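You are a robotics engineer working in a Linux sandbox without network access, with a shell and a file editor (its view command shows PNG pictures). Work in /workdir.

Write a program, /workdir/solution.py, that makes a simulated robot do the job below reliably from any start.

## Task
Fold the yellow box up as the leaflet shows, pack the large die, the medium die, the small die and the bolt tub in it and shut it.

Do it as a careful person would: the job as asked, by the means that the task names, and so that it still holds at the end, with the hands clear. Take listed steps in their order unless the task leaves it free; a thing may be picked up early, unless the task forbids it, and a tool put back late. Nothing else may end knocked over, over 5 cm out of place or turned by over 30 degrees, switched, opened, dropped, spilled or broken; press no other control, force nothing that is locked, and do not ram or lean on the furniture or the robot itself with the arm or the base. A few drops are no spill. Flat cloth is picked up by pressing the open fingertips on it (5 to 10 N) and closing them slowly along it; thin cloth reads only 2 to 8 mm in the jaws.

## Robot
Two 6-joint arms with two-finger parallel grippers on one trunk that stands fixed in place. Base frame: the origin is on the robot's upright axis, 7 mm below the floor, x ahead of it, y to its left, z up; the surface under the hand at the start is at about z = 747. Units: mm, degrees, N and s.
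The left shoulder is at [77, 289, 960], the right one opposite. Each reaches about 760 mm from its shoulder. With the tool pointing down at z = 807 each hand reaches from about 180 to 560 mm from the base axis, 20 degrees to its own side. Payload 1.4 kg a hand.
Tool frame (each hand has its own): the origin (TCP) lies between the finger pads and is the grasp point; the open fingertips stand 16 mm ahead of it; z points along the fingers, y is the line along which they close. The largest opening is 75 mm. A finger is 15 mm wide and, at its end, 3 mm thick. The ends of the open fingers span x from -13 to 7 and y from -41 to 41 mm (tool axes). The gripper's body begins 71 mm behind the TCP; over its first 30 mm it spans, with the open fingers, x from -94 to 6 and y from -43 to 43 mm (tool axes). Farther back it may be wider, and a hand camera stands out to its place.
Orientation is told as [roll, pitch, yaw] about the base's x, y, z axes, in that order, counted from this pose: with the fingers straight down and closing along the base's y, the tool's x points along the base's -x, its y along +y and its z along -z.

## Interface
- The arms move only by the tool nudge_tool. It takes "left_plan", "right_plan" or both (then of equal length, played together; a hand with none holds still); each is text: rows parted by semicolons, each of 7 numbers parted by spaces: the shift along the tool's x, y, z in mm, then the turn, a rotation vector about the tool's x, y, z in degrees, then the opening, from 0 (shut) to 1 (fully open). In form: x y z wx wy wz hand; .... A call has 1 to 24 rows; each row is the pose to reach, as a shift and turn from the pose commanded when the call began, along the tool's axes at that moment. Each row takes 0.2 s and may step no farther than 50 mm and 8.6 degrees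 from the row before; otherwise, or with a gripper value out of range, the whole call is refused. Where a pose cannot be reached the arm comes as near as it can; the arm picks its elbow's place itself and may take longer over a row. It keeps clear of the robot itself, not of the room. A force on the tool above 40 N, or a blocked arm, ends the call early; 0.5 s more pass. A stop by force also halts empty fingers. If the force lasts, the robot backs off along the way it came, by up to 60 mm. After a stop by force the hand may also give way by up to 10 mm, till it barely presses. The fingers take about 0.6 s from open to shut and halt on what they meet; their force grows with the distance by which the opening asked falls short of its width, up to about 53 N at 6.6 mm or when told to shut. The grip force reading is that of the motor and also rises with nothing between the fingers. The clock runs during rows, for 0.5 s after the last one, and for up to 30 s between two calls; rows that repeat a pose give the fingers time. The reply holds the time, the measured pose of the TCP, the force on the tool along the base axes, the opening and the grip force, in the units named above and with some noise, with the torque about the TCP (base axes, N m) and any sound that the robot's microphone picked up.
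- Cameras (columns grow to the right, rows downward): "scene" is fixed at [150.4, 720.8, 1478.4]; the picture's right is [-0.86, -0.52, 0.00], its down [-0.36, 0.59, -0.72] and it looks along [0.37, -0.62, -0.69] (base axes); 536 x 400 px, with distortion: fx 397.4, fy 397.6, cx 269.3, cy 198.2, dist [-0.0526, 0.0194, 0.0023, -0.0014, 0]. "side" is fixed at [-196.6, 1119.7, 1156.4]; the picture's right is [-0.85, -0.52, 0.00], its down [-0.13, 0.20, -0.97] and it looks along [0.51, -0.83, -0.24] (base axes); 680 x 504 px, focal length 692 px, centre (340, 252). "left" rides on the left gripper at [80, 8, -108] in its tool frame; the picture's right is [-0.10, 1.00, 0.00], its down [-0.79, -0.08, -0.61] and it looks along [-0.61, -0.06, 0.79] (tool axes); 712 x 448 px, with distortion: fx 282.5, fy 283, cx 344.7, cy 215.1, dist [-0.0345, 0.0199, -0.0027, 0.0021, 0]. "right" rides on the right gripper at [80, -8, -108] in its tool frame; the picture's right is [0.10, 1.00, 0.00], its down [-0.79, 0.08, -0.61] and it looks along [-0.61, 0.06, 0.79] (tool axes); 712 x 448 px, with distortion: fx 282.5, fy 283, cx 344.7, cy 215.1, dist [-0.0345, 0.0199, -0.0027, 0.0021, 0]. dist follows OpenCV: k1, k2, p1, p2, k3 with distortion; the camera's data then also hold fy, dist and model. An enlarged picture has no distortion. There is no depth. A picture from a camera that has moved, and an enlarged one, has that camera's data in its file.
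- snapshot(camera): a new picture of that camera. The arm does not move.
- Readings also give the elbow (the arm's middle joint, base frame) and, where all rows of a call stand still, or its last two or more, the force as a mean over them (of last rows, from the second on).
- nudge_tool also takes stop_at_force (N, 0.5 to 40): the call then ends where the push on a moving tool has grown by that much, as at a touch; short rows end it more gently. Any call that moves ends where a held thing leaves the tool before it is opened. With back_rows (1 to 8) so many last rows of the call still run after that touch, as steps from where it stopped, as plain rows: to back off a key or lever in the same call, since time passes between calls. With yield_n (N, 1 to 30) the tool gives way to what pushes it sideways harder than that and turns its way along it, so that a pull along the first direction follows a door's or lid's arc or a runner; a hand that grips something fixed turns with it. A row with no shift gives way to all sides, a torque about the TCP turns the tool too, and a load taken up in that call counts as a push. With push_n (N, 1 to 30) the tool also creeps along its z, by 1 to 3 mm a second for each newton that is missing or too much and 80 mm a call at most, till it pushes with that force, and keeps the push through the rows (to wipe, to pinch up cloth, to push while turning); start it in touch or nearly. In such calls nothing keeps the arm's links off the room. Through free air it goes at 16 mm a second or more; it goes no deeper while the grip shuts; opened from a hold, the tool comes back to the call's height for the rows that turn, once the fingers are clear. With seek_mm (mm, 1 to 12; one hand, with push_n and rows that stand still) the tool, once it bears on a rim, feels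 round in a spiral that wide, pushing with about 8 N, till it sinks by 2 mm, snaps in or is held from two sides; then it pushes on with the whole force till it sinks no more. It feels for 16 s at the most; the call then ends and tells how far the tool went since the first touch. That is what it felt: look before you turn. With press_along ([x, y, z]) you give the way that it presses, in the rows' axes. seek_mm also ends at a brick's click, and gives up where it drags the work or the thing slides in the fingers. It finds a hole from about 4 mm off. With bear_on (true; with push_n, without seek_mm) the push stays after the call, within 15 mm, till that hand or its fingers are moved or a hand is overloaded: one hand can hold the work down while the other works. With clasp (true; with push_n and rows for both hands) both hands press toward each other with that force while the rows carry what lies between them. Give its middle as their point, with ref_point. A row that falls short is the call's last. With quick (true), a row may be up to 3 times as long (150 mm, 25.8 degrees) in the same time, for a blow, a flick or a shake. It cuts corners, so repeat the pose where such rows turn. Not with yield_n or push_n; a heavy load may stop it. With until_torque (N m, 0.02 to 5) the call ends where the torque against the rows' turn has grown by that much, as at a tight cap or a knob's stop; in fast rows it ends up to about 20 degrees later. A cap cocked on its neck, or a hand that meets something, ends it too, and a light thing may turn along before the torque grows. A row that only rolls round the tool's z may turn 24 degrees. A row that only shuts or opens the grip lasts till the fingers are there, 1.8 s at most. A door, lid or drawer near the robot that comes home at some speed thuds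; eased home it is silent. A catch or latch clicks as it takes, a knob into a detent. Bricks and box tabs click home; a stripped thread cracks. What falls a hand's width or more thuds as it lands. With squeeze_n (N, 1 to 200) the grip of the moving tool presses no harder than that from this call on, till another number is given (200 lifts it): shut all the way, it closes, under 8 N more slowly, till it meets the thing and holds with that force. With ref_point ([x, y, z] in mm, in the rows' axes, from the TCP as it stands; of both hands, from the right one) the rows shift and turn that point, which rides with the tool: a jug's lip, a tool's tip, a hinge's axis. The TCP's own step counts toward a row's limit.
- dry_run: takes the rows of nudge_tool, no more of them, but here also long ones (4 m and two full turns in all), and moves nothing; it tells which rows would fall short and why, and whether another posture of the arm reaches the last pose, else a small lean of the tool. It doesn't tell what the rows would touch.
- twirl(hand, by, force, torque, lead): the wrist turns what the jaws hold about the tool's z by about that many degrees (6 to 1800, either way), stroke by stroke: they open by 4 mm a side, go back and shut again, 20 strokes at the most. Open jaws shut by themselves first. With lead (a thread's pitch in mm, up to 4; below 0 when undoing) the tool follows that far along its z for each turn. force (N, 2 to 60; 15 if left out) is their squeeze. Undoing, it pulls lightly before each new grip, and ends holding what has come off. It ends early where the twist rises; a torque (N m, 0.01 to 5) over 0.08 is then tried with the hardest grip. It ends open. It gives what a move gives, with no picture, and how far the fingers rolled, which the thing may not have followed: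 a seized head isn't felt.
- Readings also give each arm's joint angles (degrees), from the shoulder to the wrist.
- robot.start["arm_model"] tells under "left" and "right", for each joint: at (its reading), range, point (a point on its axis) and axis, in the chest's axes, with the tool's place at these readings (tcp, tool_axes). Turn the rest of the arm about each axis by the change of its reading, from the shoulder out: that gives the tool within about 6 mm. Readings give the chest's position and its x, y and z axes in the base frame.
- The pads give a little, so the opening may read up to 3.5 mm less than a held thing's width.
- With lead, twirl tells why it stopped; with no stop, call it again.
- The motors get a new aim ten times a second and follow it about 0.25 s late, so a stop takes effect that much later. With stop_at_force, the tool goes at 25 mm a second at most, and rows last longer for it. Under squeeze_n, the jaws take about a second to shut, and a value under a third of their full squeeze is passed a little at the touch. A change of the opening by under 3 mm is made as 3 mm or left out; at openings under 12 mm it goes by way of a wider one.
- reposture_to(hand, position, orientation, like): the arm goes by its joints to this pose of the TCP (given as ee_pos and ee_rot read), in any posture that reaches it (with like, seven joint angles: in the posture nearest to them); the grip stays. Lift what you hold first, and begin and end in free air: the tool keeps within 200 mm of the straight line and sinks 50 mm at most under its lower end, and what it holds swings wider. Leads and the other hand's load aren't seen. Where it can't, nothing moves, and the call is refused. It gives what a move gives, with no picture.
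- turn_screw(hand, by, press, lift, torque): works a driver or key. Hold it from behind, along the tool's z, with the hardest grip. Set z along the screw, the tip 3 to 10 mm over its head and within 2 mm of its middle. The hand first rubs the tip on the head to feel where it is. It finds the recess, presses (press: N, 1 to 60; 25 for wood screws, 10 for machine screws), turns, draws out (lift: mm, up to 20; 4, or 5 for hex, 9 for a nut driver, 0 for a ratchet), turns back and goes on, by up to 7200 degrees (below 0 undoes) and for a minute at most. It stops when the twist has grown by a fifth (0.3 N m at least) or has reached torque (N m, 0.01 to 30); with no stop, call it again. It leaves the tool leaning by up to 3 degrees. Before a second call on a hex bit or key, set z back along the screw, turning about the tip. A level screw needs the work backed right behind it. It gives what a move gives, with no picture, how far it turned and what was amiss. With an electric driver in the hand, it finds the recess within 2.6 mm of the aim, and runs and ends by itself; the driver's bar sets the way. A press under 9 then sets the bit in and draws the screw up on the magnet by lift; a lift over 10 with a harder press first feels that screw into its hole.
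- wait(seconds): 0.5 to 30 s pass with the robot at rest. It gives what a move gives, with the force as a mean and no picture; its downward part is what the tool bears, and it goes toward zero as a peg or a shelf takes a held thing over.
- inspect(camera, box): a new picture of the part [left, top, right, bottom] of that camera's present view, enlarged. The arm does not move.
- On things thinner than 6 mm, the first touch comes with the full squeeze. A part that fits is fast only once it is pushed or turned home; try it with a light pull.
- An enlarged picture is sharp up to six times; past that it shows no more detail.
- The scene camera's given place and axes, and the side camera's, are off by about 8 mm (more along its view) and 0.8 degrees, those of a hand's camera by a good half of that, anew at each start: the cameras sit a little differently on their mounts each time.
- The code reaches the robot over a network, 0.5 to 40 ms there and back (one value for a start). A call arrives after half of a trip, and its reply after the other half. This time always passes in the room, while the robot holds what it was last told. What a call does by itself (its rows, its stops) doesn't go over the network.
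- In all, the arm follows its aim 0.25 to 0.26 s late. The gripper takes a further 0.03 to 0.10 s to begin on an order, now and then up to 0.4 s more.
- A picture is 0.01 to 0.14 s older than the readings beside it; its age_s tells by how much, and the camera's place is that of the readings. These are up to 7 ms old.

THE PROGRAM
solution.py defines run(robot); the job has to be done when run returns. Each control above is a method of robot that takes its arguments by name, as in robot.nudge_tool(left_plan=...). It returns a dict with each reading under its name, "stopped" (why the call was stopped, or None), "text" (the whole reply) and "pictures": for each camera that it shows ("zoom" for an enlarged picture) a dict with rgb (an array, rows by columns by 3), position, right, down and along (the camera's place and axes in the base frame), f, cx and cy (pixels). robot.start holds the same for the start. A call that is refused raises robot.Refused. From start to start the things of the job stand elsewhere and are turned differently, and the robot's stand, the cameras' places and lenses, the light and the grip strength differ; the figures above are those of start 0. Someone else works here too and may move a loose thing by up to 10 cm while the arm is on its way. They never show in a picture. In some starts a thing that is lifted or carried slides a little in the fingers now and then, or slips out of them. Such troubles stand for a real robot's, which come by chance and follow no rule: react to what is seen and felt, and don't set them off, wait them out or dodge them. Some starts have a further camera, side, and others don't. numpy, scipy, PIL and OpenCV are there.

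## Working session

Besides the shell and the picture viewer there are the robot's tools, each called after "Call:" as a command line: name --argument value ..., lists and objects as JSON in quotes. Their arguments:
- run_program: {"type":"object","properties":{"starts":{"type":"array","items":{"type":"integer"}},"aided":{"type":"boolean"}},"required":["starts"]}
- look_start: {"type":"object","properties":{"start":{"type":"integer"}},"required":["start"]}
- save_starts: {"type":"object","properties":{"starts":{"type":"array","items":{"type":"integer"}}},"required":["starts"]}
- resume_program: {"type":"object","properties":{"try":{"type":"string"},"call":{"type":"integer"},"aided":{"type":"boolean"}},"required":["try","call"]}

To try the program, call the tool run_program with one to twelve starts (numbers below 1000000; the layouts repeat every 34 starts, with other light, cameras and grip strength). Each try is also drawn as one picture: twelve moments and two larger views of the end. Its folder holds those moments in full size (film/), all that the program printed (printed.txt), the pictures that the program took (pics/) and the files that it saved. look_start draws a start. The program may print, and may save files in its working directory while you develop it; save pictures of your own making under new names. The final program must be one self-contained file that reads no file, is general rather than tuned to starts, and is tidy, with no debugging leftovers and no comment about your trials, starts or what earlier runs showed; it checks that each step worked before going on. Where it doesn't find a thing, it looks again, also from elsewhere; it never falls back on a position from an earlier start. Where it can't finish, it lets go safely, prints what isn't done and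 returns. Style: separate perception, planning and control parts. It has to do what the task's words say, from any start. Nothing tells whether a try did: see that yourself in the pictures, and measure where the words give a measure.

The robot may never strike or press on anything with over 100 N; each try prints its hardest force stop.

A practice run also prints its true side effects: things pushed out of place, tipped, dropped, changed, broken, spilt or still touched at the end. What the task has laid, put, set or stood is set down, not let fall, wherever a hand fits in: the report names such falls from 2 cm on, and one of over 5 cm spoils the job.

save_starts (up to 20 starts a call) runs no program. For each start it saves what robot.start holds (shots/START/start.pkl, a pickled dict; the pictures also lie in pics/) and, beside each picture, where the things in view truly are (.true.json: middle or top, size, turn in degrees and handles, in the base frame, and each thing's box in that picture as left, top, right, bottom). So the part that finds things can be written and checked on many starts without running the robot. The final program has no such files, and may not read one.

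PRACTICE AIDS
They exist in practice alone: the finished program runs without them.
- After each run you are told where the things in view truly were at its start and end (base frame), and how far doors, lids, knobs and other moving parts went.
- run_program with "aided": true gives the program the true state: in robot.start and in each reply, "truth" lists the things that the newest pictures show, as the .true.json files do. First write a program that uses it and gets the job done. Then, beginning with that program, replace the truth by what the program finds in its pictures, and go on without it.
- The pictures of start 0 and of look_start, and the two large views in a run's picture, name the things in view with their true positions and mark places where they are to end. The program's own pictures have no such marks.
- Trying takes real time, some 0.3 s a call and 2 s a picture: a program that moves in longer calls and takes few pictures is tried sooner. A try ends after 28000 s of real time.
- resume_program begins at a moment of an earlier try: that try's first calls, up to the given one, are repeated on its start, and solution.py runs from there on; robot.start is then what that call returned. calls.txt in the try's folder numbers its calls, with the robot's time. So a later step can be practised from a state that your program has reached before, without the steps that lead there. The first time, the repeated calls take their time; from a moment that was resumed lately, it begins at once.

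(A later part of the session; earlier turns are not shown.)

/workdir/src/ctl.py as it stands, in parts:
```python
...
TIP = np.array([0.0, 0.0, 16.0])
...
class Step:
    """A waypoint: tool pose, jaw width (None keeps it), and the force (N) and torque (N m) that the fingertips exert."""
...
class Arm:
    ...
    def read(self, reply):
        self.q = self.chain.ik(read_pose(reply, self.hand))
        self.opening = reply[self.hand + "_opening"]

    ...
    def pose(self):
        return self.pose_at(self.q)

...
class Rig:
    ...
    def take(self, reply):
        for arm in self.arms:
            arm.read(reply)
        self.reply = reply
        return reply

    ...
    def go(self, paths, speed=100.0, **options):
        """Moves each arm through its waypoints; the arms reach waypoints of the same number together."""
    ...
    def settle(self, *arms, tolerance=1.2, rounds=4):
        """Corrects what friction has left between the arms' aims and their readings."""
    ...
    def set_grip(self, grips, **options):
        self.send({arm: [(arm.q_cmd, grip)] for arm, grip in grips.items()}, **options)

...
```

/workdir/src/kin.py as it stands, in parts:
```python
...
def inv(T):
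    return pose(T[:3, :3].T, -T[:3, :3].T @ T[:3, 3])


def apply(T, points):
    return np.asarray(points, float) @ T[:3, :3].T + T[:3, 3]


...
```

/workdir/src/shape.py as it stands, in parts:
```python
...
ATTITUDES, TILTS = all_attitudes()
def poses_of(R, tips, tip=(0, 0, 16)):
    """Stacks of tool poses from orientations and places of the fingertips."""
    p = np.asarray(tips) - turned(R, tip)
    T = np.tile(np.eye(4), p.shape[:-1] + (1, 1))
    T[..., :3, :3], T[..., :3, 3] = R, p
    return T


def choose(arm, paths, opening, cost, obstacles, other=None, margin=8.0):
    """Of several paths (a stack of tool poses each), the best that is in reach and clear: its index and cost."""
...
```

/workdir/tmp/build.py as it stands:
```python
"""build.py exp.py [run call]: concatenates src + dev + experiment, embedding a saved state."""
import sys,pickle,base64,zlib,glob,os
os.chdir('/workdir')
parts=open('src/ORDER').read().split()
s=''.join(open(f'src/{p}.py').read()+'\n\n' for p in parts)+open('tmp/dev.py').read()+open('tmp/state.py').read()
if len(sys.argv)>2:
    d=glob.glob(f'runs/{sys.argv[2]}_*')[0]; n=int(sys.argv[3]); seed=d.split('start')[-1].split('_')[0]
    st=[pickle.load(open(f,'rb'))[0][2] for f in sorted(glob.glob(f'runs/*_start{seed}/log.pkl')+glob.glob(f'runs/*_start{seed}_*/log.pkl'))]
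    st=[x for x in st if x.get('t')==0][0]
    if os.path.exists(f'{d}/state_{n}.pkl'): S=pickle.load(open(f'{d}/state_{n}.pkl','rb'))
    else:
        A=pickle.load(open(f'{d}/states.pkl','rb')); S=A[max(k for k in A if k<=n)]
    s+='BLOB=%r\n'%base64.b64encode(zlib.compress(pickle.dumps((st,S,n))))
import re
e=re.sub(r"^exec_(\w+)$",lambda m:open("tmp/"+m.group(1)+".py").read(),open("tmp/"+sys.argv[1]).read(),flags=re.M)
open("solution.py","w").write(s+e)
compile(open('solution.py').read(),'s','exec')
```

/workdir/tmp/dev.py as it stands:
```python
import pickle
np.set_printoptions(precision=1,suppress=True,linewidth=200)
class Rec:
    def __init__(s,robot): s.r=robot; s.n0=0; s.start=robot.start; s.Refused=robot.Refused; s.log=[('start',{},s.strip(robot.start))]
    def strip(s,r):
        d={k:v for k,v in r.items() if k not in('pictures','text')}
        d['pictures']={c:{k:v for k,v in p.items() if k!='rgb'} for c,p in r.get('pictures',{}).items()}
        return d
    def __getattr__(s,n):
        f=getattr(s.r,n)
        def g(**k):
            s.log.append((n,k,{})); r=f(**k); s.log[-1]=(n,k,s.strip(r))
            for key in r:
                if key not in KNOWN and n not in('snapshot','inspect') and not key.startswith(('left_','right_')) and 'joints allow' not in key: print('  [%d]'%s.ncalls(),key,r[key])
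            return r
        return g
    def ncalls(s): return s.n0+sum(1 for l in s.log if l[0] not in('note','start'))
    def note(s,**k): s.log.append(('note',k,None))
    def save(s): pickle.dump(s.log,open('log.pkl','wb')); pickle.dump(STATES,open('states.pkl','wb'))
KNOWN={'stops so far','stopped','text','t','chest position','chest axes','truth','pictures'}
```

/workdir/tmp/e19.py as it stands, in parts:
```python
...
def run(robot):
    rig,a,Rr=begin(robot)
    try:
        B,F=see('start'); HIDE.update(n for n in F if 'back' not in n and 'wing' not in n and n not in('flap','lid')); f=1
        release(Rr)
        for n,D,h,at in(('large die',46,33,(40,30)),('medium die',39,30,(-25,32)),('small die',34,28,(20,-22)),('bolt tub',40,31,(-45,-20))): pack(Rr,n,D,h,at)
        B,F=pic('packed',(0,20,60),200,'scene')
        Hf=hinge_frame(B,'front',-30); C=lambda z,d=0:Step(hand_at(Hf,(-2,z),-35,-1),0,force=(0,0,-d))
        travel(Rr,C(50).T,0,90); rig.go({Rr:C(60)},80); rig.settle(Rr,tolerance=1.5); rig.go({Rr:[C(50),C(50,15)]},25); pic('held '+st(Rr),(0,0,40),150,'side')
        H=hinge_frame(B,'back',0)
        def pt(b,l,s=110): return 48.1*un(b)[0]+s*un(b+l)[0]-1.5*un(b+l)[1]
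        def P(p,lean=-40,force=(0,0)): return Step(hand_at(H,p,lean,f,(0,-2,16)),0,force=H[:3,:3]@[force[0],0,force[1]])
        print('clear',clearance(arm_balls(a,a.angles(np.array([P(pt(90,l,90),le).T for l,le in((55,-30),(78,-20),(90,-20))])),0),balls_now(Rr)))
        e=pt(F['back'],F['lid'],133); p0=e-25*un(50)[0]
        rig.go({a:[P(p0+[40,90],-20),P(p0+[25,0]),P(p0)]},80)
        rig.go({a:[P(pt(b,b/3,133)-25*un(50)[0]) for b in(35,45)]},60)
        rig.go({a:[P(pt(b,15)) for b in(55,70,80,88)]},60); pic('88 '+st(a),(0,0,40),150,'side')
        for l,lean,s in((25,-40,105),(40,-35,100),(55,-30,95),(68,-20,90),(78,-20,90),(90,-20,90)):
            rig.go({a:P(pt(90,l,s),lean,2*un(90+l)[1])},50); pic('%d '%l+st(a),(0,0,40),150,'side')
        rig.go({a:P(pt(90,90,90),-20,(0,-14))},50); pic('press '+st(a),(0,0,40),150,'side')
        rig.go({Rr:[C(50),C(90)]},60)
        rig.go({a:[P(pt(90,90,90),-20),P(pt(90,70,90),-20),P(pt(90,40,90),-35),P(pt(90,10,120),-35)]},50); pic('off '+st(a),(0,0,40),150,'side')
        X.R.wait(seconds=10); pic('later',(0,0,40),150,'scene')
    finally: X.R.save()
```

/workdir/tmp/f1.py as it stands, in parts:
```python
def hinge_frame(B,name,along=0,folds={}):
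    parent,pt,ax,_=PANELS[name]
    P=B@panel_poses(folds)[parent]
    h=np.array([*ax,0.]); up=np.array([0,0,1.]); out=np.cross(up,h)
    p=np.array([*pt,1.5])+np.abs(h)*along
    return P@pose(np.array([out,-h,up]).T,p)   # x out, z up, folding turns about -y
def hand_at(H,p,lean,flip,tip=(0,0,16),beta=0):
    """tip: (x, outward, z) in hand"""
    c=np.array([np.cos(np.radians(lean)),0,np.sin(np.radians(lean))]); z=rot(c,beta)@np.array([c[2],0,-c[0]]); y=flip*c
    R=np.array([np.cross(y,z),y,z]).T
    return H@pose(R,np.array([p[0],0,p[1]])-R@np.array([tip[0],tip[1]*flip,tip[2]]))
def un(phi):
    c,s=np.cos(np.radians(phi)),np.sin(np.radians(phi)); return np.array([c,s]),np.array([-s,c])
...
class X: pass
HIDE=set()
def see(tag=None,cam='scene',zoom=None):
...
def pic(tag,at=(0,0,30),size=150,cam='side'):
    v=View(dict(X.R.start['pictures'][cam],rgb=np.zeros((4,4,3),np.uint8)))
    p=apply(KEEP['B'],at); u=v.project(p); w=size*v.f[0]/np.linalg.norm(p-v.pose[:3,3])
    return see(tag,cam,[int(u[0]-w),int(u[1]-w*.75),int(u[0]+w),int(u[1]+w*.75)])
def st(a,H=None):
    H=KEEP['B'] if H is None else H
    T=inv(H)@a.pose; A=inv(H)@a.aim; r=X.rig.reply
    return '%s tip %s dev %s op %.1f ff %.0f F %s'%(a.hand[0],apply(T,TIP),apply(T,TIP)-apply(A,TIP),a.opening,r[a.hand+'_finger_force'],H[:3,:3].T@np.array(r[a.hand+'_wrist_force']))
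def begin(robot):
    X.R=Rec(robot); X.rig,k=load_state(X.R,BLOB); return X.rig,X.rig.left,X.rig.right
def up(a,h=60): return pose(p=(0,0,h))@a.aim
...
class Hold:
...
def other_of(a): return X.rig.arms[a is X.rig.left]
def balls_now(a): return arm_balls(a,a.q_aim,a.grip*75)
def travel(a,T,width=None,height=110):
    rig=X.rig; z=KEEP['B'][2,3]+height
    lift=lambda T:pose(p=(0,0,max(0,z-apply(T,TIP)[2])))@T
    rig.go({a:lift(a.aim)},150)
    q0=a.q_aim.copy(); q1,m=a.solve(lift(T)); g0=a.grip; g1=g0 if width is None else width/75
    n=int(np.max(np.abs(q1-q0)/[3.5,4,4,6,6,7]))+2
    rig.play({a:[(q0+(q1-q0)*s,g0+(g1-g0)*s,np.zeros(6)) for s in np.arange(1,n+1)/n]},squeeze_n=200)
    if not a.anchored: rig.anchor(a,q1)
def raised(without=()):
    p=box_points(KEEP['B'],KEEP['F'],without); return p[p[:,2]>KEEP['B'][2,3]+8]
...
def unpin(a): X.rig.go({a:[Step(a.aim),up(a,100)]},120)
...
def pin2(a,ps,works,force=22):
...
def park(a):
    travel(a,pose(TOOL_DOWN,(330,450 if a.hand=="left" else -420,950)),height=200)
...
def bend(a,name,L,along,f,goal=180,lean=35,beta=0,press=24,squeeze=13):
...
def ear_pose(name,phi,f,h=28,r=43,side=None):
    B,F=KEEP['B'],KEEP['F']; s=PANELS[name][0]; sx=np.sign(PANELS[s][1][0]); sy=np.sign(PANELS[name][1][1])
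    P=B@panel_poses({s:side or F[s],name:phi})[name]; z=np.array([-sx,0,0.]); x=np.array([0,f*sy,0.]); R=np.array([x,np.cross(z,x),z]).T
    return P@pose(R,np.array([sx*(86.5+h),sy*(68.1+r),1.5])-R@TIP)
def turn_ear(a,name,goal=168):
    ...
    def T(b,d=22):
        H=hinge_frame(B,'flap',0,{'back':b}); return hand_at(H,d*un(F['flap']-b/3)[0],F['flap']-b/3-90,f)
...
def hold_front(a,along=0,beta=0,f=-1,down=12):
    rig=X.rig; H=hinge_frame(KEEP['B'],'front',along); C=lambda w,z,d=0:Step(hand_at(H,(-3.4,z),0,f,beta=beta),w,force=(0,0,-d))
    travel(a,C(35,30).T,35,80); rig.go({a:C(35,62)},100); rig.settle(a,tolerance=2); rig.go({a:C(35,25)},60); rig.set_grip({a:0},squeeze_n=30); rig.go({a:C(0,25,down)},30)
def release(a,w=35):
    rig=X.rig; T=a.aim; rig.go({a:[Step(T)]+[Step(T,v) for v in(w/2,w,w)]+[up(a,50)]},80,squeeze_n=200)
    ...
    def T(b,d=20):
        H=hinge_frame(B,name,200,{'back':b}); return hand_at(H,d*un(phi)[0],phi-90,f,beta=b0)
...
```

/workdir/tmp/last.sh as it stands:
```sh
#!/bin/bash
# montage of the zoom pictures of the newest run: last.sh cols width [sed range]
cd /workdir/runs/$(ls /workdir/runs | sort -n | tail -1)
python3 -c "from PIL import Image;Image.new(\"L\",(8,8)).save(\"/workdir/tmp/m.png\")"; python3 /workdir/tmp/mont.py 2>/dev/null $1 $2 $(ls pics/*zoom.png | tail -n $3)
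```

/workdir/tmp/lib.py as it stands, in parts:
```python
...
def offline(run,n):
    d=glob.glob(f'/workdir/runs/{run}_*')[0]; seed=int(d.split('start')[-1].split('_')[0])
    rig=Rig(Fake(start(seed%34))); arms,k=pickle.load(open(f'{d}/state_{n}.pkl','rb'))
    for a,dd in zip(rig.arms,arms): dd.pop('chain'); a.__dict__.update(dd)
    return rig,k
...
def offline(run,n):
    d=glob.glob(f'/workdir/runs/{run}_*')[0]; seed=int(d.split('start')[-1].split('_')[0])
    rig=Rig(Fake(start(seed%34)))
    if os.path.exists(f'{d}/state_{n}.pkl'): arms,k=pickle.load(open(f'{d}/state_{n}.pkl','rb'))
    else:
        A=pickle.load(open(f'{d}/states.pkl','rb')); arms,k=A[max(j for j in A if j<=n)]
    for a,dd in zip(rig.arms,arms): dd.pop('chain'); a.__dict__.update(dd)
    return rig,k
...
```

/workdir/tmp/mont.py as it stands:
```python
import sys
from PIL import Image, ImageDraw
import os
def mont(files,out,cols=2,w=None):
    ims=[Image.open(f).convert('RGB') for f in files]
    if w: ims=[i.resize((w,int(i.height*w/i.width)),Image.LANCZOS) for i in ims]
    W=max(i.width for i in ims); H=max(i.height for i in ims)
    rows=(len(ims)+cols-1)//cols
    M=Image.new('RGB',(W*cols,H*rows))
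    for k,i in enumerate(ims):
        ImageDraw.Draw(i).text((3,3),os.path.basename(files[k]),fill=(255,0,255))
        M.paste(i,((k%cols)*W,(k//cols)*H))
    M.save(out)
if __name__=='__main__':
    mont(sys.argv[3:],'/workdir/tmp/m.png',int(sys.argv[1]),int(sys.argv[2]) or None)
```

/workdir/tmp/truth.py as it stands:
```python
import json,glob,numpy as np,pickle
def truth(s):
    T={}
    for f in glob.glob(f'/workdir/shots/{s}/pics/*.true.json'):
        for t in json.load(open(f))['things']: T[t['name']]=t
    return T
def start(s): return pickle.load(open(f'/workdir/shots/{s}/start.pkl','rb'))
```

Call:
resume_program --try "088_start10" --call 720 --aided true

```text
start 10: the program ran to its end; ended at 1161 s after 14 calls; force stops 0; side effects: die box lid is still touched; picture: runs/089_start10/film.png
truly, at the start (base frame, mm): yellow box middle [433.0, 79.0, 733.0], turned 8.0 degrees; large die middle [606.0, -165.0, 748.0], turned -45.0 degrees; yellow box inside top [433.0, 81.0, 734.0], turned 8.0 degrees; medium die middle [403.0, -212.0, 746.0], turned 47.0 degrees; small die middle [490.0, -215.0, 745.0], turned 85.0 degrees; bolt tub middle [366.0, -135.0, 747.0], turned 47.0 degrees; yellow box left side middle [324.0, 64.0, 733.0], turned to 0.0 degrees (shut 90.0, open 0.0); yellow box left front ear middle [337.0, -32.0, 733.0], turned to -0.0 degrees (shut 90.0, open 0.0); yellow box left back ear middle [311.0, 159.0, 733.0], turned to 0.0 degrees (shut 90.0, open 0.0); yellow box front wall middle [446.0, -15.0, 733.0], turned to -0.0 degrees (shut 90.0, open 0.0); yellow box wall top middle [450.0, -43.0, 733.0], turned to -0.0 degrees (shut 90.0, open 0.0); yellow box back wall middle [420.0, 174.0, 733.0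], turned to -0.0 degrees (shut 90.0, open 0.0); yellow box inner wall middle [454.0, -69.0, 733.0], turned to 0.0 degrees (shut 90.0, open 0.0); yellow box left lid wing middle [309.0, 253.0, 733.0], turned to 0.0 degrees (shut 90.0, open 0.0); yellow box lid middle [408.0, 264.0, 733.0], turned to -0.0 degrees (shut 90.0, open 0.0); yellow box right side middle [543.0, 94.0, 733.0], turned to 0.0 degrees (shut 90.0, open 0.0)
truly, at the end (base frame, mm): yellow box middle [402.0, 97.0, 733.0], turned 13.0 degrees; large die middle [431.0, 130.0, 751.0], turned -44.0 degrees; medium die middle [371.0, 119.0, 749.0], turned 47.0 degrees; small die middle [569.0, -201.0, 745.0], turned 75.0 degrees; bolt tub middle [366.0, -136.0, 747.0], turned 45.0 degrees; yellow box lid flap middle [395.0, 126.0, 885.0], turned to 97.3 degrees (shut 90.0, open 0.0); yellow box lid middle [386.0, 168.0, 834.0], turned to 57.8 degrees (shut 90.0, open 0.0); yellow box left lid wing middle [312.0, 134.0, 829.0], turned to 98.5 degrees (shut 90.0, open 0.0); yellow box right lid wing middle [468.0, 168.0, 829.0], turned to 96.0 degrees (shut 90.0, open 0.0); yellow box back wall middle [383.0, 180.0, 753.0], turned to 55.3 degrees (shut 90.0, open 0.0); yellow box left back ear middle [329.0, 152.0, 756.0], turned to 88.4 degrees (shut 90.0, open 0.0); yellow box right back ear middle [445.0, 178.0, 757.0], turned to 87.7 degrees (shut 90.0, open 0.0); yellow box wall top middle [417.0, 30.0, 781.0], turned to 87.4 degrees (shut 90.0, open 0.0); yellow box left side middle [318.0, 78.0, 757.0], turned to 91.5 degrees (shut 90.0, open 0.0); yellow box right side middle [486.0, 116.0, 757.0], turned to 89.5 degrees (shut 90.0, open 0.0); yellow box inner wall middle [416.0, 34.0, 757.0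], turned to 91.7 degrees (shut 90.0, open 0.0)
truly, parts that move: yellow box left side turns from 90 (shut) to 0 (open) degrees: 0 at the start, 0 to 91.5 on the way, 91.5 at the end; yellow box left front ear turns from 90 (shut) to 0 (open) degrees: -0 at the start, -0 to -0 on the way, -0 at the end; yellow box left back ear turns from 90 (shut) to 0 (open) degrees: 0 at the start, 0 to 90.1 on the way, 88.4 at the end; yellow box front wall turns from 90 (shut) to 0 (open) degrees: -0 at the start, -0 to 89.4 on the way, 89.4 at the end; yellow box wall top turns from 90 (shut) to 0 (open) degrees: -0 at the start, -0 to 87.4 on the way, 87.4 at the end; yellow box back wall turns from 90 (shut) to 0 (open) degrees: -0 at the start, -0 to 90.6 on the way, 55.3 at the end; yellow box inner wall turns from 90 (shut) to 0 (open) degrees: 0 at the start, 0 to 91.7 on the way, 91.7 at the end; yellow box left lid wing turns from 90 (shut) to 0 (open) degrees: 0 at the start, 0 to 98.5 on the way, 98.5 at the end
start #721 box 393 92 yaw 12.2 tilt 0 lid=83 flap=97 inner=92 nw=98 top=87 front=89 back=90 fw=96 nfe=90 nbe=90 ns=92 fs=89 fbe=90 ffe=90
90 l tip [ -0.3 -20.3  48.2] dev [-0.3 -3.7 -2.2] op 0.0 ff 40 F [0.4 0.5 3.8] #723 box 393 92 yaw 12.2 tilt 0 lid=92 flap=97 nw=98 back=90 fw=96 nbe=90 fbe=90
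press l tip [ -0.4 -20.   45.9] dev [-0.4 -3.4 -4.5] op 0.0 ff 39 F [ 1.2  0.9 10.5] #725 box 393 92 yaw 12.2 tilt 0 lid=92 flap=97 nw=98 back=90 fw=96 nbe=90 fbe=90
press l tip [ -1.2 -19.5  44.4] dev [-1.2 -2.9 -6. ] op 0.0 ff 40 F [ 1.4  1.1 18.6] #727 box 393 92 yaw 12.2 tilt 0 lid=92 flap=97 nw=98 back=90 fw=96 nbe=90 fbe=90
press l tip [ -5.1 -16.2  37.5] dev [ -5.1   0.4 -13. ] op 0.0 ff 40 F [ 2.2  1.4 29. ] #729 box 393 92 yaw 12.2 tilt 0 lid=92 flap=98 nw=98 back=91 fw=96 nbe=90 fbe=90
off l tip [ -3.5  52.8 162.9] dev [-3.5 -1.  -4. ] op 0.0 ff 40 F [ 0.4 -0.6 -2.3] #732 box 393 92 yaw 12.2 tilt 0 lid=58 flap=97 nw=98 back=55 fw=96 nbe=88 fbe=88
later #734 box 393 92 yaw 12.2 tilt 0 lid=58 flap=97 nw=98 back=55 fw=96 nbe=88 fbe=88
```

```bash
cd /workdir && bash tmp/last.sh 4 420 8
```

```text
(no output)
```

View /workdir/tmp/m.png

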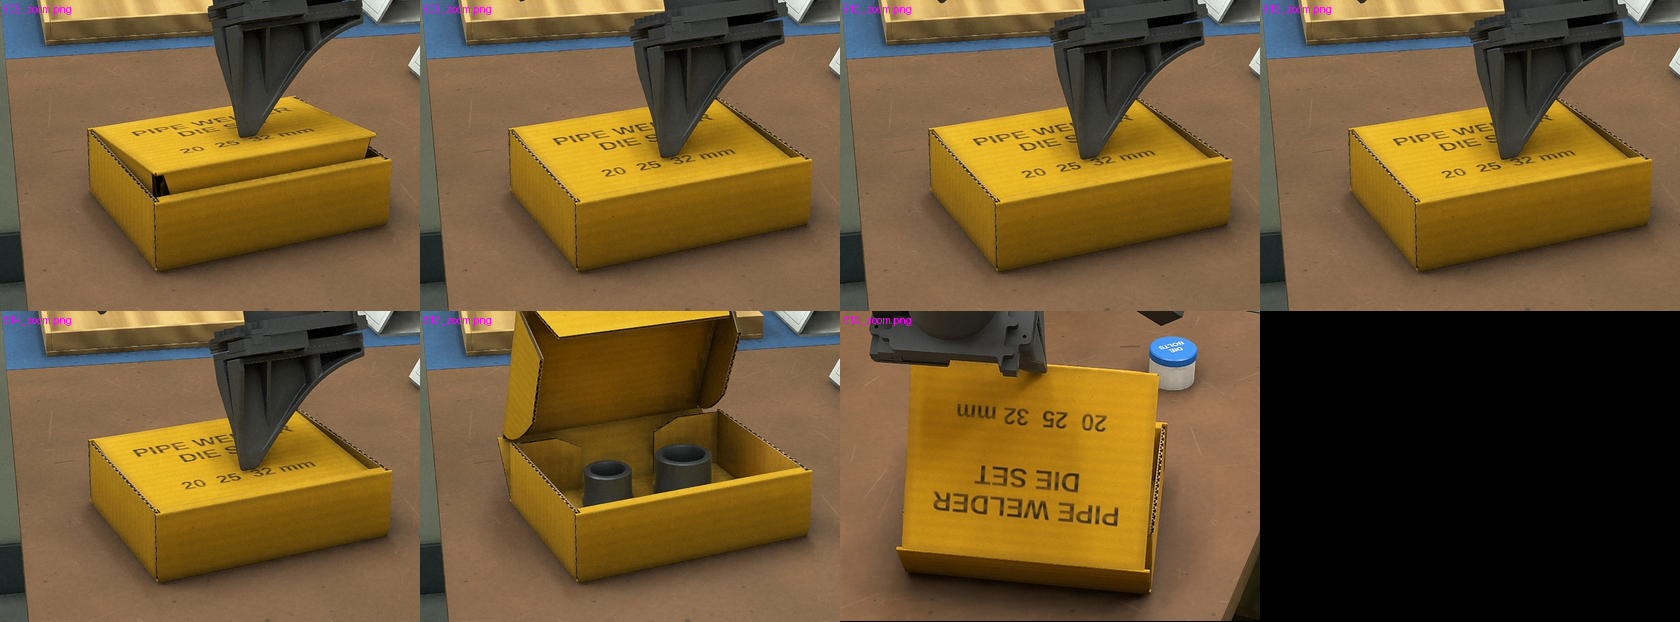

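```bash
cd /workdir
tail -5 runs/080_start10/printed.txt | cut -c1-200
cat > tmp/e21.py <<'EOF'
exec_f1
def pack(a,name,D,h,at):
    rig=X.rig; B=KEEP['B']
    for again in range(3):
        p=apply(KEEP['M'],ITEMS[name]); p[2]=B[2,3]+11; g=apply(B,(*at,14))
        paths=poses_of(ATTITUDES[:,None],np.array([p,p+[0,0,90],g+[0,0,90],g]))
        k,c=choose(a,paths,D+14,TILTS/20+10*abs(ATTITUDES[:,2,1]),raised(),balls_now(other_of(a))); T=paths[k]
        travel(a,T[0],D+24,100); rig.go({a:pose(p=(0,0,35))@T[0]},120); rig.settle(a,tolerance=2); see(None,'right'); old=ITEMS[name]
        ITEMS.update({n:X.T[n]['centre'] for n in ITEMS if n in X.T})
        if np.linalg.norm(np.array(old)-ITEMS[name])<3: break
    rig.go({a:T[0]},50); rig.set_grip({a:0},squeeze_n=20)
    rig.go({a:[T[1],T[2],pose(p=(0,0,50))@T[3]]},120); rig.settle(a,tolerance=2); rig.go({a:[T[3],Step(T[3],force=(0,0,-3))]},40)
    rig.go({a:[Step(T[3],D+12)]*3+[T[2]]},80,squeeze_n=200)
ITEMS={'large die':(606,-165,748),'medium die':(403,-212,746),'small die':(490,-215,745),'bolt tub':(366,-135,747)}
def chain(b,l,s,phi=0,r=None):
    p=48.1*un(b)[0]+s*un(b+l)[0]
    return p-1.5*un(b+l)[1] if r is None else p+r*un(b+l+phi)[0]-1.5*un(b+l+phi)[1]
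def run(robot):
    rig,a,Rr=begin(robot)
    try:
        B,F=see('start'); HIDE.update(n for n in F if n not in('flap','lid','back')); f=1
        for k in range(6):
            if KEEP['F'].get('flap',0)<45: bend(a,'flap',40,0,1,goal=108)
        B,F=see('creased'); H=hinge_frame(B,'back',0); phi=F['flap']
        def P(p,lean=-40,force=(0,0)): return Step(hand_at(H,p,lean,f,(0,-2,16)),0,force=H[:3,:3]@[force[0],0,force[1]])
        hold_front(Rr,-50,30)
        p0=chain(0,0,133,phi,14); travel(a,P(p0+[25,0]).T,0,70); rig.go({a:P(p0+[25,0])},80); rig.settle(a,tolerance=2)
        rig.go({a:[P(chain(b,min(b,8),133,phi,14)) for b in(0,10,20,30,40,50)]},60); pic('lifted '+st(a),(0,100,60),200,'side')
        rig.go({a:[P(chain(b,0,133,phi,14)+[x,0]) for b,x in((40,0),(25,5),(12,30))]},60); B,F=see('rest')
        release(Rr)
        for n,D,h,at in(('large die',46,33,(40,30)),('medium die',39,30,(-25,32)),('small die',34,28,(20,-22)),('bolt tub',40,31,(-45,-20))): pack(Rr,n,D,h,at)
        park(Rr); B,F=pic('packed',(0,20,60),200,'scene'); H=hinge_frame(B,'back',0)
        e=chain(F['back'],F['lid'],133); p0=e-25*un(50)[0]
        rig.go({a:[P(p0+[25,0]),P(p0)]},80)
        rig.go({a:[P(chain(b,b/4,133)-25*un(50)[0]) for b in(35,45)]+[P(chain(b,12,110)) for b in(55,70,80,88)]},60)
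        rig.go({a:[P(chain(90,l,105),lean,un(90+l)[1]) for l,lean in((25,-40),(40,-40),(52,-38),(63,-35))]},50); pic('63 '+st(a),(0,0,40),150,'side')
        def V(l,phi,lean=None,w=None,r=25):
            p=chain(90,l,105); d=p-chain(90,l,133,phi,r); w=w or np.linalg.norm(d)-1; lean=np.degrees(np.arctan2(d[1],d[0])) if lean is None else lean
            return Step(hand_at(H,p,lean,f,(0,w/2,16)),w)
        rig.go({a:[V(63,0,-35,w) for w in(15,30,45,58)]},50); rig.go({a:V(63,phi)},50); pic('V '+st(a),(0,0,40),150,'side')
        rig.go({a:[V(65,p) for p in np.linspace(phi,106,6)]},50); pic('tucked '+st(a),(0,0,40),150,'side')
        rig.go({a:[V(l,106) for l in(72,80)]},30); pic('80 '+st(a),(0,0,40),150,'side')
        rig.go({a:[V(80,0,25,50),V(84,0,0,55),V(88,0,-8,55),V(93,0,-8,55),V(96,0,-8,55)]},30); pic('92 '+st(a),(0,0,40),150,'side')
        rig.go({a:[V(85,0,-8,55),V(70,0,-30,55),V(40,0,-40,55)]},50); pic('off '+st(a),(0,0,40),150,'side')
        X.R.wait(seconds=30); pic('later',(0,0,40),150,'side')
    finally: X.R.save()
EOF
python3 tmp/build.py e21.py 080 446
```

```text
  done #434 box 394 94 yaw 11.3 tilt 0 flap=15 nw=99 fw=98
  d=27 0.98 l tip [11.9  3.8 -0.4] dev [1.2 3.8 0.4] op 75.1 ff 0 F [-0.7 -1.  22. ]
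  closed 0.98 l tip [ 5.8  3.8 -0.3] dev [-1.4  3.8 -1.8] op 68.1 ff 12 F [ 1.8 -1.7 15.1] #442 box 394 94 yaw 11.3 tilt 0 flap=15 nw=99 fw=98
  rolled l tip [-0.1  4.  14.6] dev [ 4.4  4.  -2.5] op 44.8 ff 4 F [ 1.6  3.5 20.7] #444 box 394 94 yaw 11.3 tilt 0 flap=74 nw=99 fw=98
  done #446 box 394 94 yaw 11.3 tilt 0 flap=36 nw=99 fw=97
```

Call:
resume_program --try "080_start10" --call 446 --aided true

```text
start 10: the program crashed; ended at 886 s after 111 calls; force stops 1, the hardest at 44 N; side effects: none; picture: runs/090_start10/film.png
truly, at the start (base frame, mm): yellow box middle [433.0, 79.0, 733.0], turned 8.0 degrees; large die middle [606.0, -165.0, 748.0], turned -45.0 degrees; yellow box inside top [433.0, 81.0, 734.0], turned 8.0 degrees; medium die middle [403.0, -212.0, 746.0], turned 47.0 degrees; small die middle [490.0, -215.0, 745.0], turned 85.0 degrees; bolt tub middle [366.0, -135.0, 747.0], turned 47.0 degrees; yellow box left side middle [324.0, 64.0, 733.0], turned to 0.0 degrees (shut 90.0, open 0.0); yellow box left front ear middle [337.0, -32.0, 733.0], turned to -0.0 degrees (shut 90.0, open 0.0); yellow box left back ear middle [311.0, 159.0, 733.0], turned to 0.0 degrees (shut 90.0, open 0.0); yellow box front wall middle [446.0, -15.0, 733.0], turned to -0.0 degrees (shut 90.0, open 0.0); yellow box wall top middle [450.0, -43.0, 733.0], turned to -0.0 degrees (shut 90.0, open 0.0); yellow box back wall middle [420.0, 174.0, 733.0], turned to -0.0 degrees (shut 90.0, open 0.0); yellow box inner wall middle [454.0, -69.0, 733.0], turned to 0.0 degrees (shut 90.0, open 0.0); yellow box left lid wing middle [309.0, 253.0, 733.0], turned to 0.0 degrees (shut 90.0, open 0.0); yellow box lid middle [408.0, 264.0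, 733.0], turned to -0.0 degrees (shut 90.0, open 0.0); yellow box right side middle [543.0, 94.0, 733.0], turned to 0.0 degrees (shut 90.0, open 0.0)
truly, at the end (base frame, mm): yellow box middle [409.0, 72.0, 733.0], turned 13.0 degrees; large die middle [438.0, 104.0, 751.0], turned -44.0 degrees; yellow box inside top [409.0, 73.0, 734.0], turned 13.0 degrees; medium die middle [377.0, 93.0, 749.0], turned 46.0 degrees; small die middle [463.0, -128.0, 745.0], turned 74.0 degrees; bolt tub middle [368.0, 37.0, 750.0], turned 43.0 degrees; yellow box lid flap middle [347.0, 331.0, 746.0], turned to 44.4 degrees (shut 90.0, open 0.0); yellow box lid middle [366.0, 253.0, 733.0], turned to -0.3 degrees (shut 90.0, open 0.0); yellow box right lid wing middle [447.0, 275.0, 751.0], turned to 83.1 degrees (shut 90.0, open 0.0); yellow box left lid wing middle [269.0, 233.0, 740.0], turned to 23.0 degrees (shut 90.0, open 0.0); yellow box back wall middle [387.0, 165.0, 733.0], turned to 0.2 degrees (shut 90.0, open 0.0); yellow box left back ear middle [304.0, 145.0, 757.0], turned to 3.9 degrees (shut 90.0, open 0.0); yellow box right back ear middle [451.0, 158.0, 757.0], turned to 76.1 degrees (shut 90.0, open 0.0); yellow box left side middle [325.0, 52.0, 757.0], turned to 89.5 degrees (shut 90.0, open 0.0); yellow box right side middle [493.0, 92.0, 757.0], turned to 89.3 degrees (shut 90.0, open 0.0); caddy middle [451.0, 637.0, 744.0], turned -90.0 degrees
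truly, parts that move: yellow box left side turns from 90 (shut) to 0 (open) degrees: 0 at the start, 0 to 151.3 on the way, 89.5 at the end; yellow box left front ear turns from 90 (shut) to 0 (open) degrees: -0 at the start, -42.1 to 152.7 on the way, 89.6 at the end; yellow box left back ear turns from 90 (shut) to 0 (open) degrees: 0 at the start, -42 to 32.3 on the way, 3.9 at the end; yellow box front wall turns from 90 (shut) to 0 (open) degrees: -0 at the start, -0 to 90.6 on the way, 89.4 at the end; yellow box wall top turns from 90 (shut) to 0 (open) degrees: -0 at the start, -0.1 to 96.6 on the way, 88.5 at the end; yellow box back wall turns from 90 (shut) to 0 (open) degrees: -0 at the start, -8 to 2.4 on the way, 0.2 at the end; yellow box inner wall turns from 90 (shut) to 0 (open) degrees: 0 at the start, -1.3 to 111.5 on the way, 90.6 at the end; yellow box left lid wing turns from 90 (shut) to 0 (open) degrees: 0 at the start, 0 to 28.2 on the way, 23 at the end
start #447 box 395 89 yaw 12.9 tilt 0 flap=36 inner=90 nw=23 top=89 front=89 fw=83 nfe=90 nbe=4 ns=90 fs=89 fbe=76 ffe=90
  d=33 1.02 l tip [6.8 3.6 0.3] dev [2.2 3.6 0.4] op 74.7 ff 0 F [ 0.2 -0.1 23.8]
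  closed 0.93 l tip [-4.6  3.9 -0.3] dev [-5.7  3.9 -2.5] op 53.6 ff 2 F [ 0.4 -2.2 15. ] #455 box 395 89 yaw 12.6 tilt 0 flap=59
  rolled l tip [-17.8   3.4  12. ] dev [-1.4  3.4 -1. ] op 40.3 ff 0 F [ 0.5  0.5 24.3] #457 box 395 89 yaw 12.6 tilt 0 flap=107
  swept l tip [-17.8   3.4  12. ] dev [-1.4  3.4 -1. ] op 40.3 ff 0 F [ 0.   1.8 23.7] #459 box 395 89 yaw 12.6 tilt 0 flap=107
  done #461 box 395 89 yaw 12.6 tilt 0 flap=58
creased #462 box 395 89 yaw 12.6 tilt 0 flap=58
lifted l tip [ -1.2 170.1 161.6] dev [-1.2  0.4 -1.5] op 0.0 ff 43 F [ 0.2  1.6 -2.7] #478 box 395 88 yaw 13.1 tilt 0 flap=58
rest #480 box 395 88 yaw 13.1 tilt 0 flap=58
  [527] heard thud
  [527] stopped in row 12 (right hand) the held thing left the tool; the commanded pose is now the measured one
packed #556 box 395 88 yaw 12.9 tilt 0 flap=58
  [557] stopped in row 6 (left hand) the force on the tool passed its limit at 44 N (the readings are from after the stop); the commanded pose is now the measured one
Traceback (most recent call last):
  File "solution.py", line 1184, in run
    rig.go({a:[P(p0+[25,0]),P(p0)]},80)
    ~~~~~~^^^^^^^^^^^^^^^^^^^^^^^^^^^^^
  File "solution.py", line 622, in go
    return self.play(targets, **options)
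           ~~~~~~~~~^^^^^^^^^^^^^^^^^^^^
  File "solution.py", line 632, in play
    return self.send(rows, **options)
           ~~~~~~~~~^^^^^^^^^^^^^^^^^
  File "solution.py", line 735, in _send2
    r=_send(self,*a,**k)
  File "solution.py", line 597, in send
    raise Unreachable(stopped + str(short))
<run_path>.Unreachable: stopped in row 6 (left hand): the force on the tool passed its limit at 44 N (the readings are from after the stop); the commanded pose is now the measured one[]
```

```bash
cd /workdir && bash tmp/last.sh 3 500 9
```

```text
(no output)
```

View /workdir/tmp/m.png

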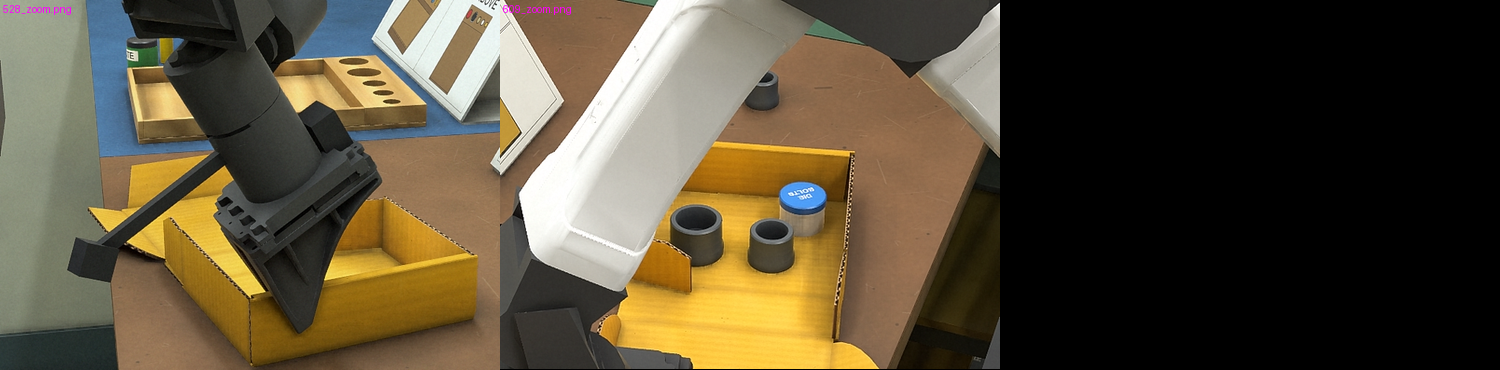

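```bash
cd /workdir && python3 - <<'EOF'
exec(open('tmp/lib.py').read())
L=pickle.load(open('runs/090_start10/log.pkl','rb'))
rig,k=offline('090',478); B=k['B']
for i,(n,kw,r) in enumerate(L[1:40]):
    if n=='nudge_tool' and i>22:
        rig.take(r); print(447+i,[x for x in kw if 'plan' in x],apply(inv(B)@rig.left.pose,TIP),(inv(B)@rig.left.pose)[:3,2],r['left_opening'])
EOF
ls runs/090_start10/pics | tail -22; python3 tmp/mont.py 3 530 $(ls runs/090_start10/pics/*scene.png | sed -n '5,7p')
```

```text
470 ['right_plan'] [ -1.8 256.3  54.9] [ 0.  0. -1.] 75.1
471 ['right_plan'] [ -1.8 256.3  54.9] [ 0.  0. -1.] 75.1
472 ['left_plan'] [ -1.8 256.6  69.5] [-0.  0. -1.] 75.1
473 ['left_plan'] [ -1.4 289.   69.5] [-0.  -0.6 -0.8] 0.0
474 ['left_plan'] [ -3.6 287.9   8.2] [-0.  -0.6 -0.8] 0.0
475 ['left_plan'] [ -2.4 286.4  10.3] [-0.  -0.6 -0.8] 0.0
476 ['left_plan'] [ -1.4 288.2  10.7] [-0.  -0.6 -0.8] 0.0
477 ['left_plan'] [ -1.2 170.1 161.6] [-0.  -0.6 -0.8] 0.0
479 ['left_plan'] [  0.3 287.2  48.3] [ 0.  -0.6 -0.8] 0.0
481 ['right_plan'] [  0.5 287.2  48.2] [ 0.  -0.6 -0.8] 0.0
482 ['right_plan'] [  0.5 287.2  48.2] [ 0.  -0.6 -0.8] 0.0
483 ['right_plan'] [  0.5 287.2  48.2] [ 0.  -0.6 -0.8] 0.0
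484 ['right_plan'] [  0.5 287.2  48.2] [ 0.  -0.6 -0.8] 0.0
485 ['right_plan'] [  0.5 287.2  48.2] [ 0.  -0.6 -0.8] 0.0
509_scene.json
509_scene.png
511_scene.json
511_scene.png
512_scene.json
512_scene.png
528_zoom.json
528_zoom.png
530_scene.json
530_scene.png
539_right.json
539_right.png
557_right.json
557_right.png
575_right.json
575_right.png
591_right.json
591_right.png
597_right.json
597_right.png
609_zoom.json
609_zoom.png
```

View /workdir/tmp/m.png

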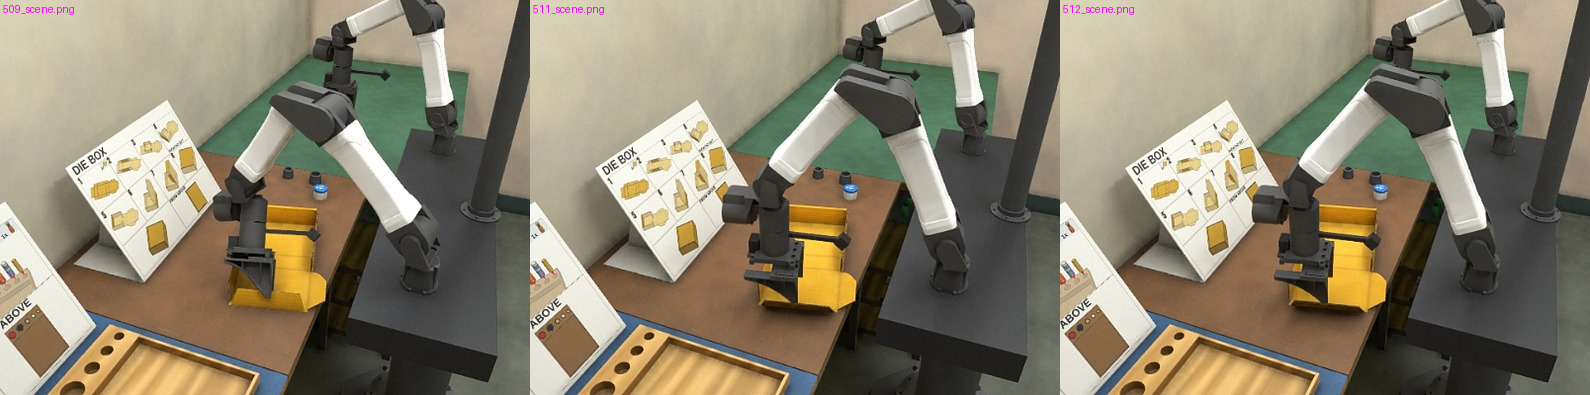

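```bash
cd /workdir && python3 - <<'EOF'
s=open('tmp/e21.py').read()
a=s.index("        for k in range(6):"); b=s.index("        release(Rr)")
s=s[:a]+'''        HIDE.difference_update(('near_wing','far_wing','near_back_ear','far_back_ear'))
        rig.go({a:up(a,40)})
        import io,contextlib
        for name,fl in(('near_wing',-1),('far_wing',1)):
            for k in range(5):
                if KEEP['F'][name]<92:
                    with contextlib.redirect_stdout(io.StringIO()): bend(a,name,40.1,200,fl); park(a)
                    see(name)
        turn_ear(a,'near_back_ear'); park(a)
        B,F=see('creased'); H=hinge_frame(B,'back',0); phi=F['flap']
        def P(p,lean=-40,force=(0,0)): return Step(hand_at(H,p,lean,f,(0,-2,16)),0,force=H[:3,:3]@[force[0],0,force[1]])
        def T(b,d=22): return hand_at(H,chain(b,min(b,6),133,phi-b/3,d),b+phi-b/3-90,f)
        travel(a,T(0,55),24,80); rig.go({a:T(0,55)},100); rig.settle(a,tolerance=2); rig.go({a:T(0)},50); rig.set_grip({a:0},squeeze_n=25); see('  gripped '+st(a))
        rig.go({a:[T(b) for b in np.linspace(0,62,8)[1:]]},80); pic('  raised '+st(a),(0,80,60),200,'scene')
        rig.go({a:[T(b) for b in(50,38,24)]+[Step(T(24),w) for w in(10,20,30)]+[T(24,70)]},80,squeeze_n=200); park(a); see('  done')
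'''+s[b:]
s=s.replace("rig.go({a:[P(p0+[25,0]),P(p0)]},80)","rig.go({a:[P(p0+[40,90],-20),P(p0+[25,0]),P(p0)]},80)").replace("e=chain(F['back'],F['lid'],133)","assert F['back']>12; e=chain(F['back'],F['lid'],133)")
open('tmp/e22.py','w').write(s)
EOF
python3 tmp/build.py e22.py 090 480
```

```text
(no output)
```

Call:
resume_program --try "090_start10" --call 480 --aided true

```text
start 10: the program crashed; ended at 885 s after 79 calls; force stops 0; side effects: die box front is still touched; die box inner is still touched; picture: runs/091_start10/film.png
truly, at the start (base frame, mm): yellow box middle [433.0, 79.0, 733.0], turned 8.0 degrees; large die middle [606.0, -165.0, 748.0], turned -45.0 degrees; yellow box inside top [433.0, 81.0, 734.0], turned 8.0 degrees; medium die middle [403.0, -212.0, 746.0], turned 47.0 degrees; small die middle [490.0, -215.0, 745.0], turned 85.0 degrees; bolt tub middle [366.0, -135.0, 747.0], turned 47.0 degrees; yellow box left side middle [324.0, 64.0, 733.0], turned to 0.0 degrees (shut 90.0, open 0.0); yellow box left front ear middle [337.0, -32.0, 733.0], turned to -0.0 degrees (shut 90.0, open 0.0); yellow box left back ear middle [311.0, 159.0, 733.0], turned to 0.0 degrees (shut 90.0, open 0.0); yellow box front wall middle [446.0, -15.0, 733.0], turned to -0.0 degrees (shut 90.0, open 0.0); yellow box wall top middle [450.0, -43.0, 733.0], turned to -0.0 degrees (shut 90.0, open 0.0); yellow box back wall middle [420.0, 174.0, 733.0], turned to -0.0 degrees (shut 90.0, open 0.0); yellow box inner wall middle [454.0, -69.0, 733.0], turned to 0.0 degrees (shut 90.0, open 0.0); yellow box left lid wing middle [309.0, 253.0, 733.0], turned to 0.0 degrees (shut 90.0, open 0.0); yellow box lid middle [408.0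, 264.0, 733.0], turned to -0.0 degrees (shut 90.0, open 0.0); yellow box right side middle [543.0, 94.0, 733.0], turned to 0.0 degrees (shut 90.0, open 0.0)
truly, at the end (base frame, mm): yellow box middle [404.0, 93.0, 733.0], turned 14.0 degrees; large die middle [606.0, -165.0, 748.0], turned -45.0 degrees; yellow box inside top [403.0, 95.0, 734.0], turned 14.0 degrees; medium die middle [403.0, -212.0, 746.0], turned 47.0 degrees; small die middle [490.0, -215.0, 745.0], turned 85.0 degrees; bolt tub middle [366.0, -136.0, 747.0], turned 45.0 degrees; yellow box left front ear middle [364.0, 13.0, 757.0], turned to 90.0 degrees (shut 90.0, open 0.0); yellow box inner wall middle [419.0, 30.0, 757.0], turned to 90.4 degrees (shut 90.0, open 0.0); yellow box front wall middle [420.0, 24.0, 757.0], turned to 90.5 degrees (shut 90.0, open 0.0); yellow box wall top middle [419.0, 27.0, 781.0], turned to 90.2 degrees (shut 90.0, open 0.0); yellow box left side middle [319.0, 73.0, 757.0], turned to 89.8 degrees (shut 90.0, open 0.0); yellow box right front ear middle [476.0, 40.0, 757.0], turned to 90.0 degrees (shut 90.0, open 0.0); yellow box right side middle [488.0, 113.0, 757.0], turned to 89.3 degrees (shut 90.0, open 0.0); yellow box left back ear middle [299.0, 166.0, 757.0], turned to 3.9 degrees (shut 90.0, open 0.0); yellow box back wall middle [381.0, 186.0, 733.0], turned to -0.0 degrees (shut 90.0, open 0.0); yellow box right back ear middle [445.0, 180.0, 757.0], turned to 76.2 degrees (shut 90.0, open 0.0)
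truly, parts that move: yellow box left side turns from 90 (shut) to 0 (open) degrees: 0 at the start, 0 to 89.8 on the way, 89.8 at the end; yellow box left front ear turns from 90 (shut) to 0 (open) degrees: -0 at the start, -0 to 90 on the way, 90 at the end; yellow box left back ear turns from 90 (shut) to 0 (open) degrees: 0 at the start, 0 to 3.9 on the way, 3.9 at the end; yellow box front wall turns from 90 (shut) to 0 (open) degrees: -0 at the start, -0 to 90.5 on the way, 90.5 at the end; yellow box wall top turns from 90 (shut) to 0 (open) degrees: -0 at the start, -0 to 90.8 on the way, 90.2 at the end; yellow box back wall turns from 90 (shut) to 0 (open) degrees: -0 at the start, -0 to -0 on the way, -0 at the end; yellow box inner wall turns from 90 (shut) to 0 (open) degrees: 0 at the start, 0 to 90.6 on the way, 90.4 at the end; yellow box left lid wing turns from 90 (shut) to 0 (open) degrees: 0 at the start, 0 to 172 on the way, 98.1 at the end
start #481 box 395 88 yaw 13.1 tilt 0 flap=58 inner=90 nw=23 top=90 front=90 fw=83 nfe=90 nbe=4 ns=90 fs=89 fbe=76 ffe=90
near_wing #499 box 395 88 yaw 13.1 tilt 0 flap=58 nw=36 fw=83 nbe=4 fbe=76
near_wing #519 box 395 88 yaw 13.1 tilt 0 flap=58 nw=80 fw=83 nbe=4 fbe=76
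near_wing #539 box 395 88 yaw 13.1 tilt 0 flap=58 nw=98 fw=83 nbe=4 fbe=76
far_wing #559 box 396 88 yaw 13.1 tilt 0 flap=58 nw=98 fw=99 nbe=4 fbe=76
  ear -1 0 [[142.0, 120.0], [113.0, 42.0], [107.0, -22.0]] -61.0
  ear 1 0 [[129.0, -44.0], [129.0, -126.0], [129.0, 151.0]] -31.0
Traceback (most recent call last):
  File "solution.py", line 1180, in run
    turn_ear(a,'near_back_ear'); park(a)
    ~~~~~~~~^^^^^^^^^^^^^^^^^^^
  File "solution.py", line 1121, in turn_ear
    travel(a,T[0],30,80); rig.go({a:pose(p=(0,0,32))@T[0]},100); rig.settle(a,tolerance=2)
             ~^^^
IndexError: index 0 is out of bounds for axis 0 with size 0
```

```bash
cd /workdir && bash tmp/last.sh 3 500 9
```

```text
ls: cannot access 'pics/*zoom.png': No such file or directory
```

View /workdir/tmp/m.png

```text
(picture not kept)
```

```bash
cd /workdir && python3 - <<'EOF'
s=open('tmp/e22.py').read()
s=s.replace("turn_ear(a,'near_back_ear'); park(a)","release(Rr); pin2(Rr,[(60,-68,51),(30,-68,51),(0,-68,51)],[ear_pose('near_back_ear',p,-1) for p in(20,60,100,160)]+[ear_pose('near_back_ear',p,1) for p in(4,60)],15); turn_ear(a,'near_back_ear'); turn_ear(a,'near_back_ear'); park(a); unpin(Rr); hold_front(Rr,-50,30)")
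open('tmp/e22.py','w').write(s)
EOF
python3 tmp/build.py e22.py 091 559
```

```text
(no output)
```

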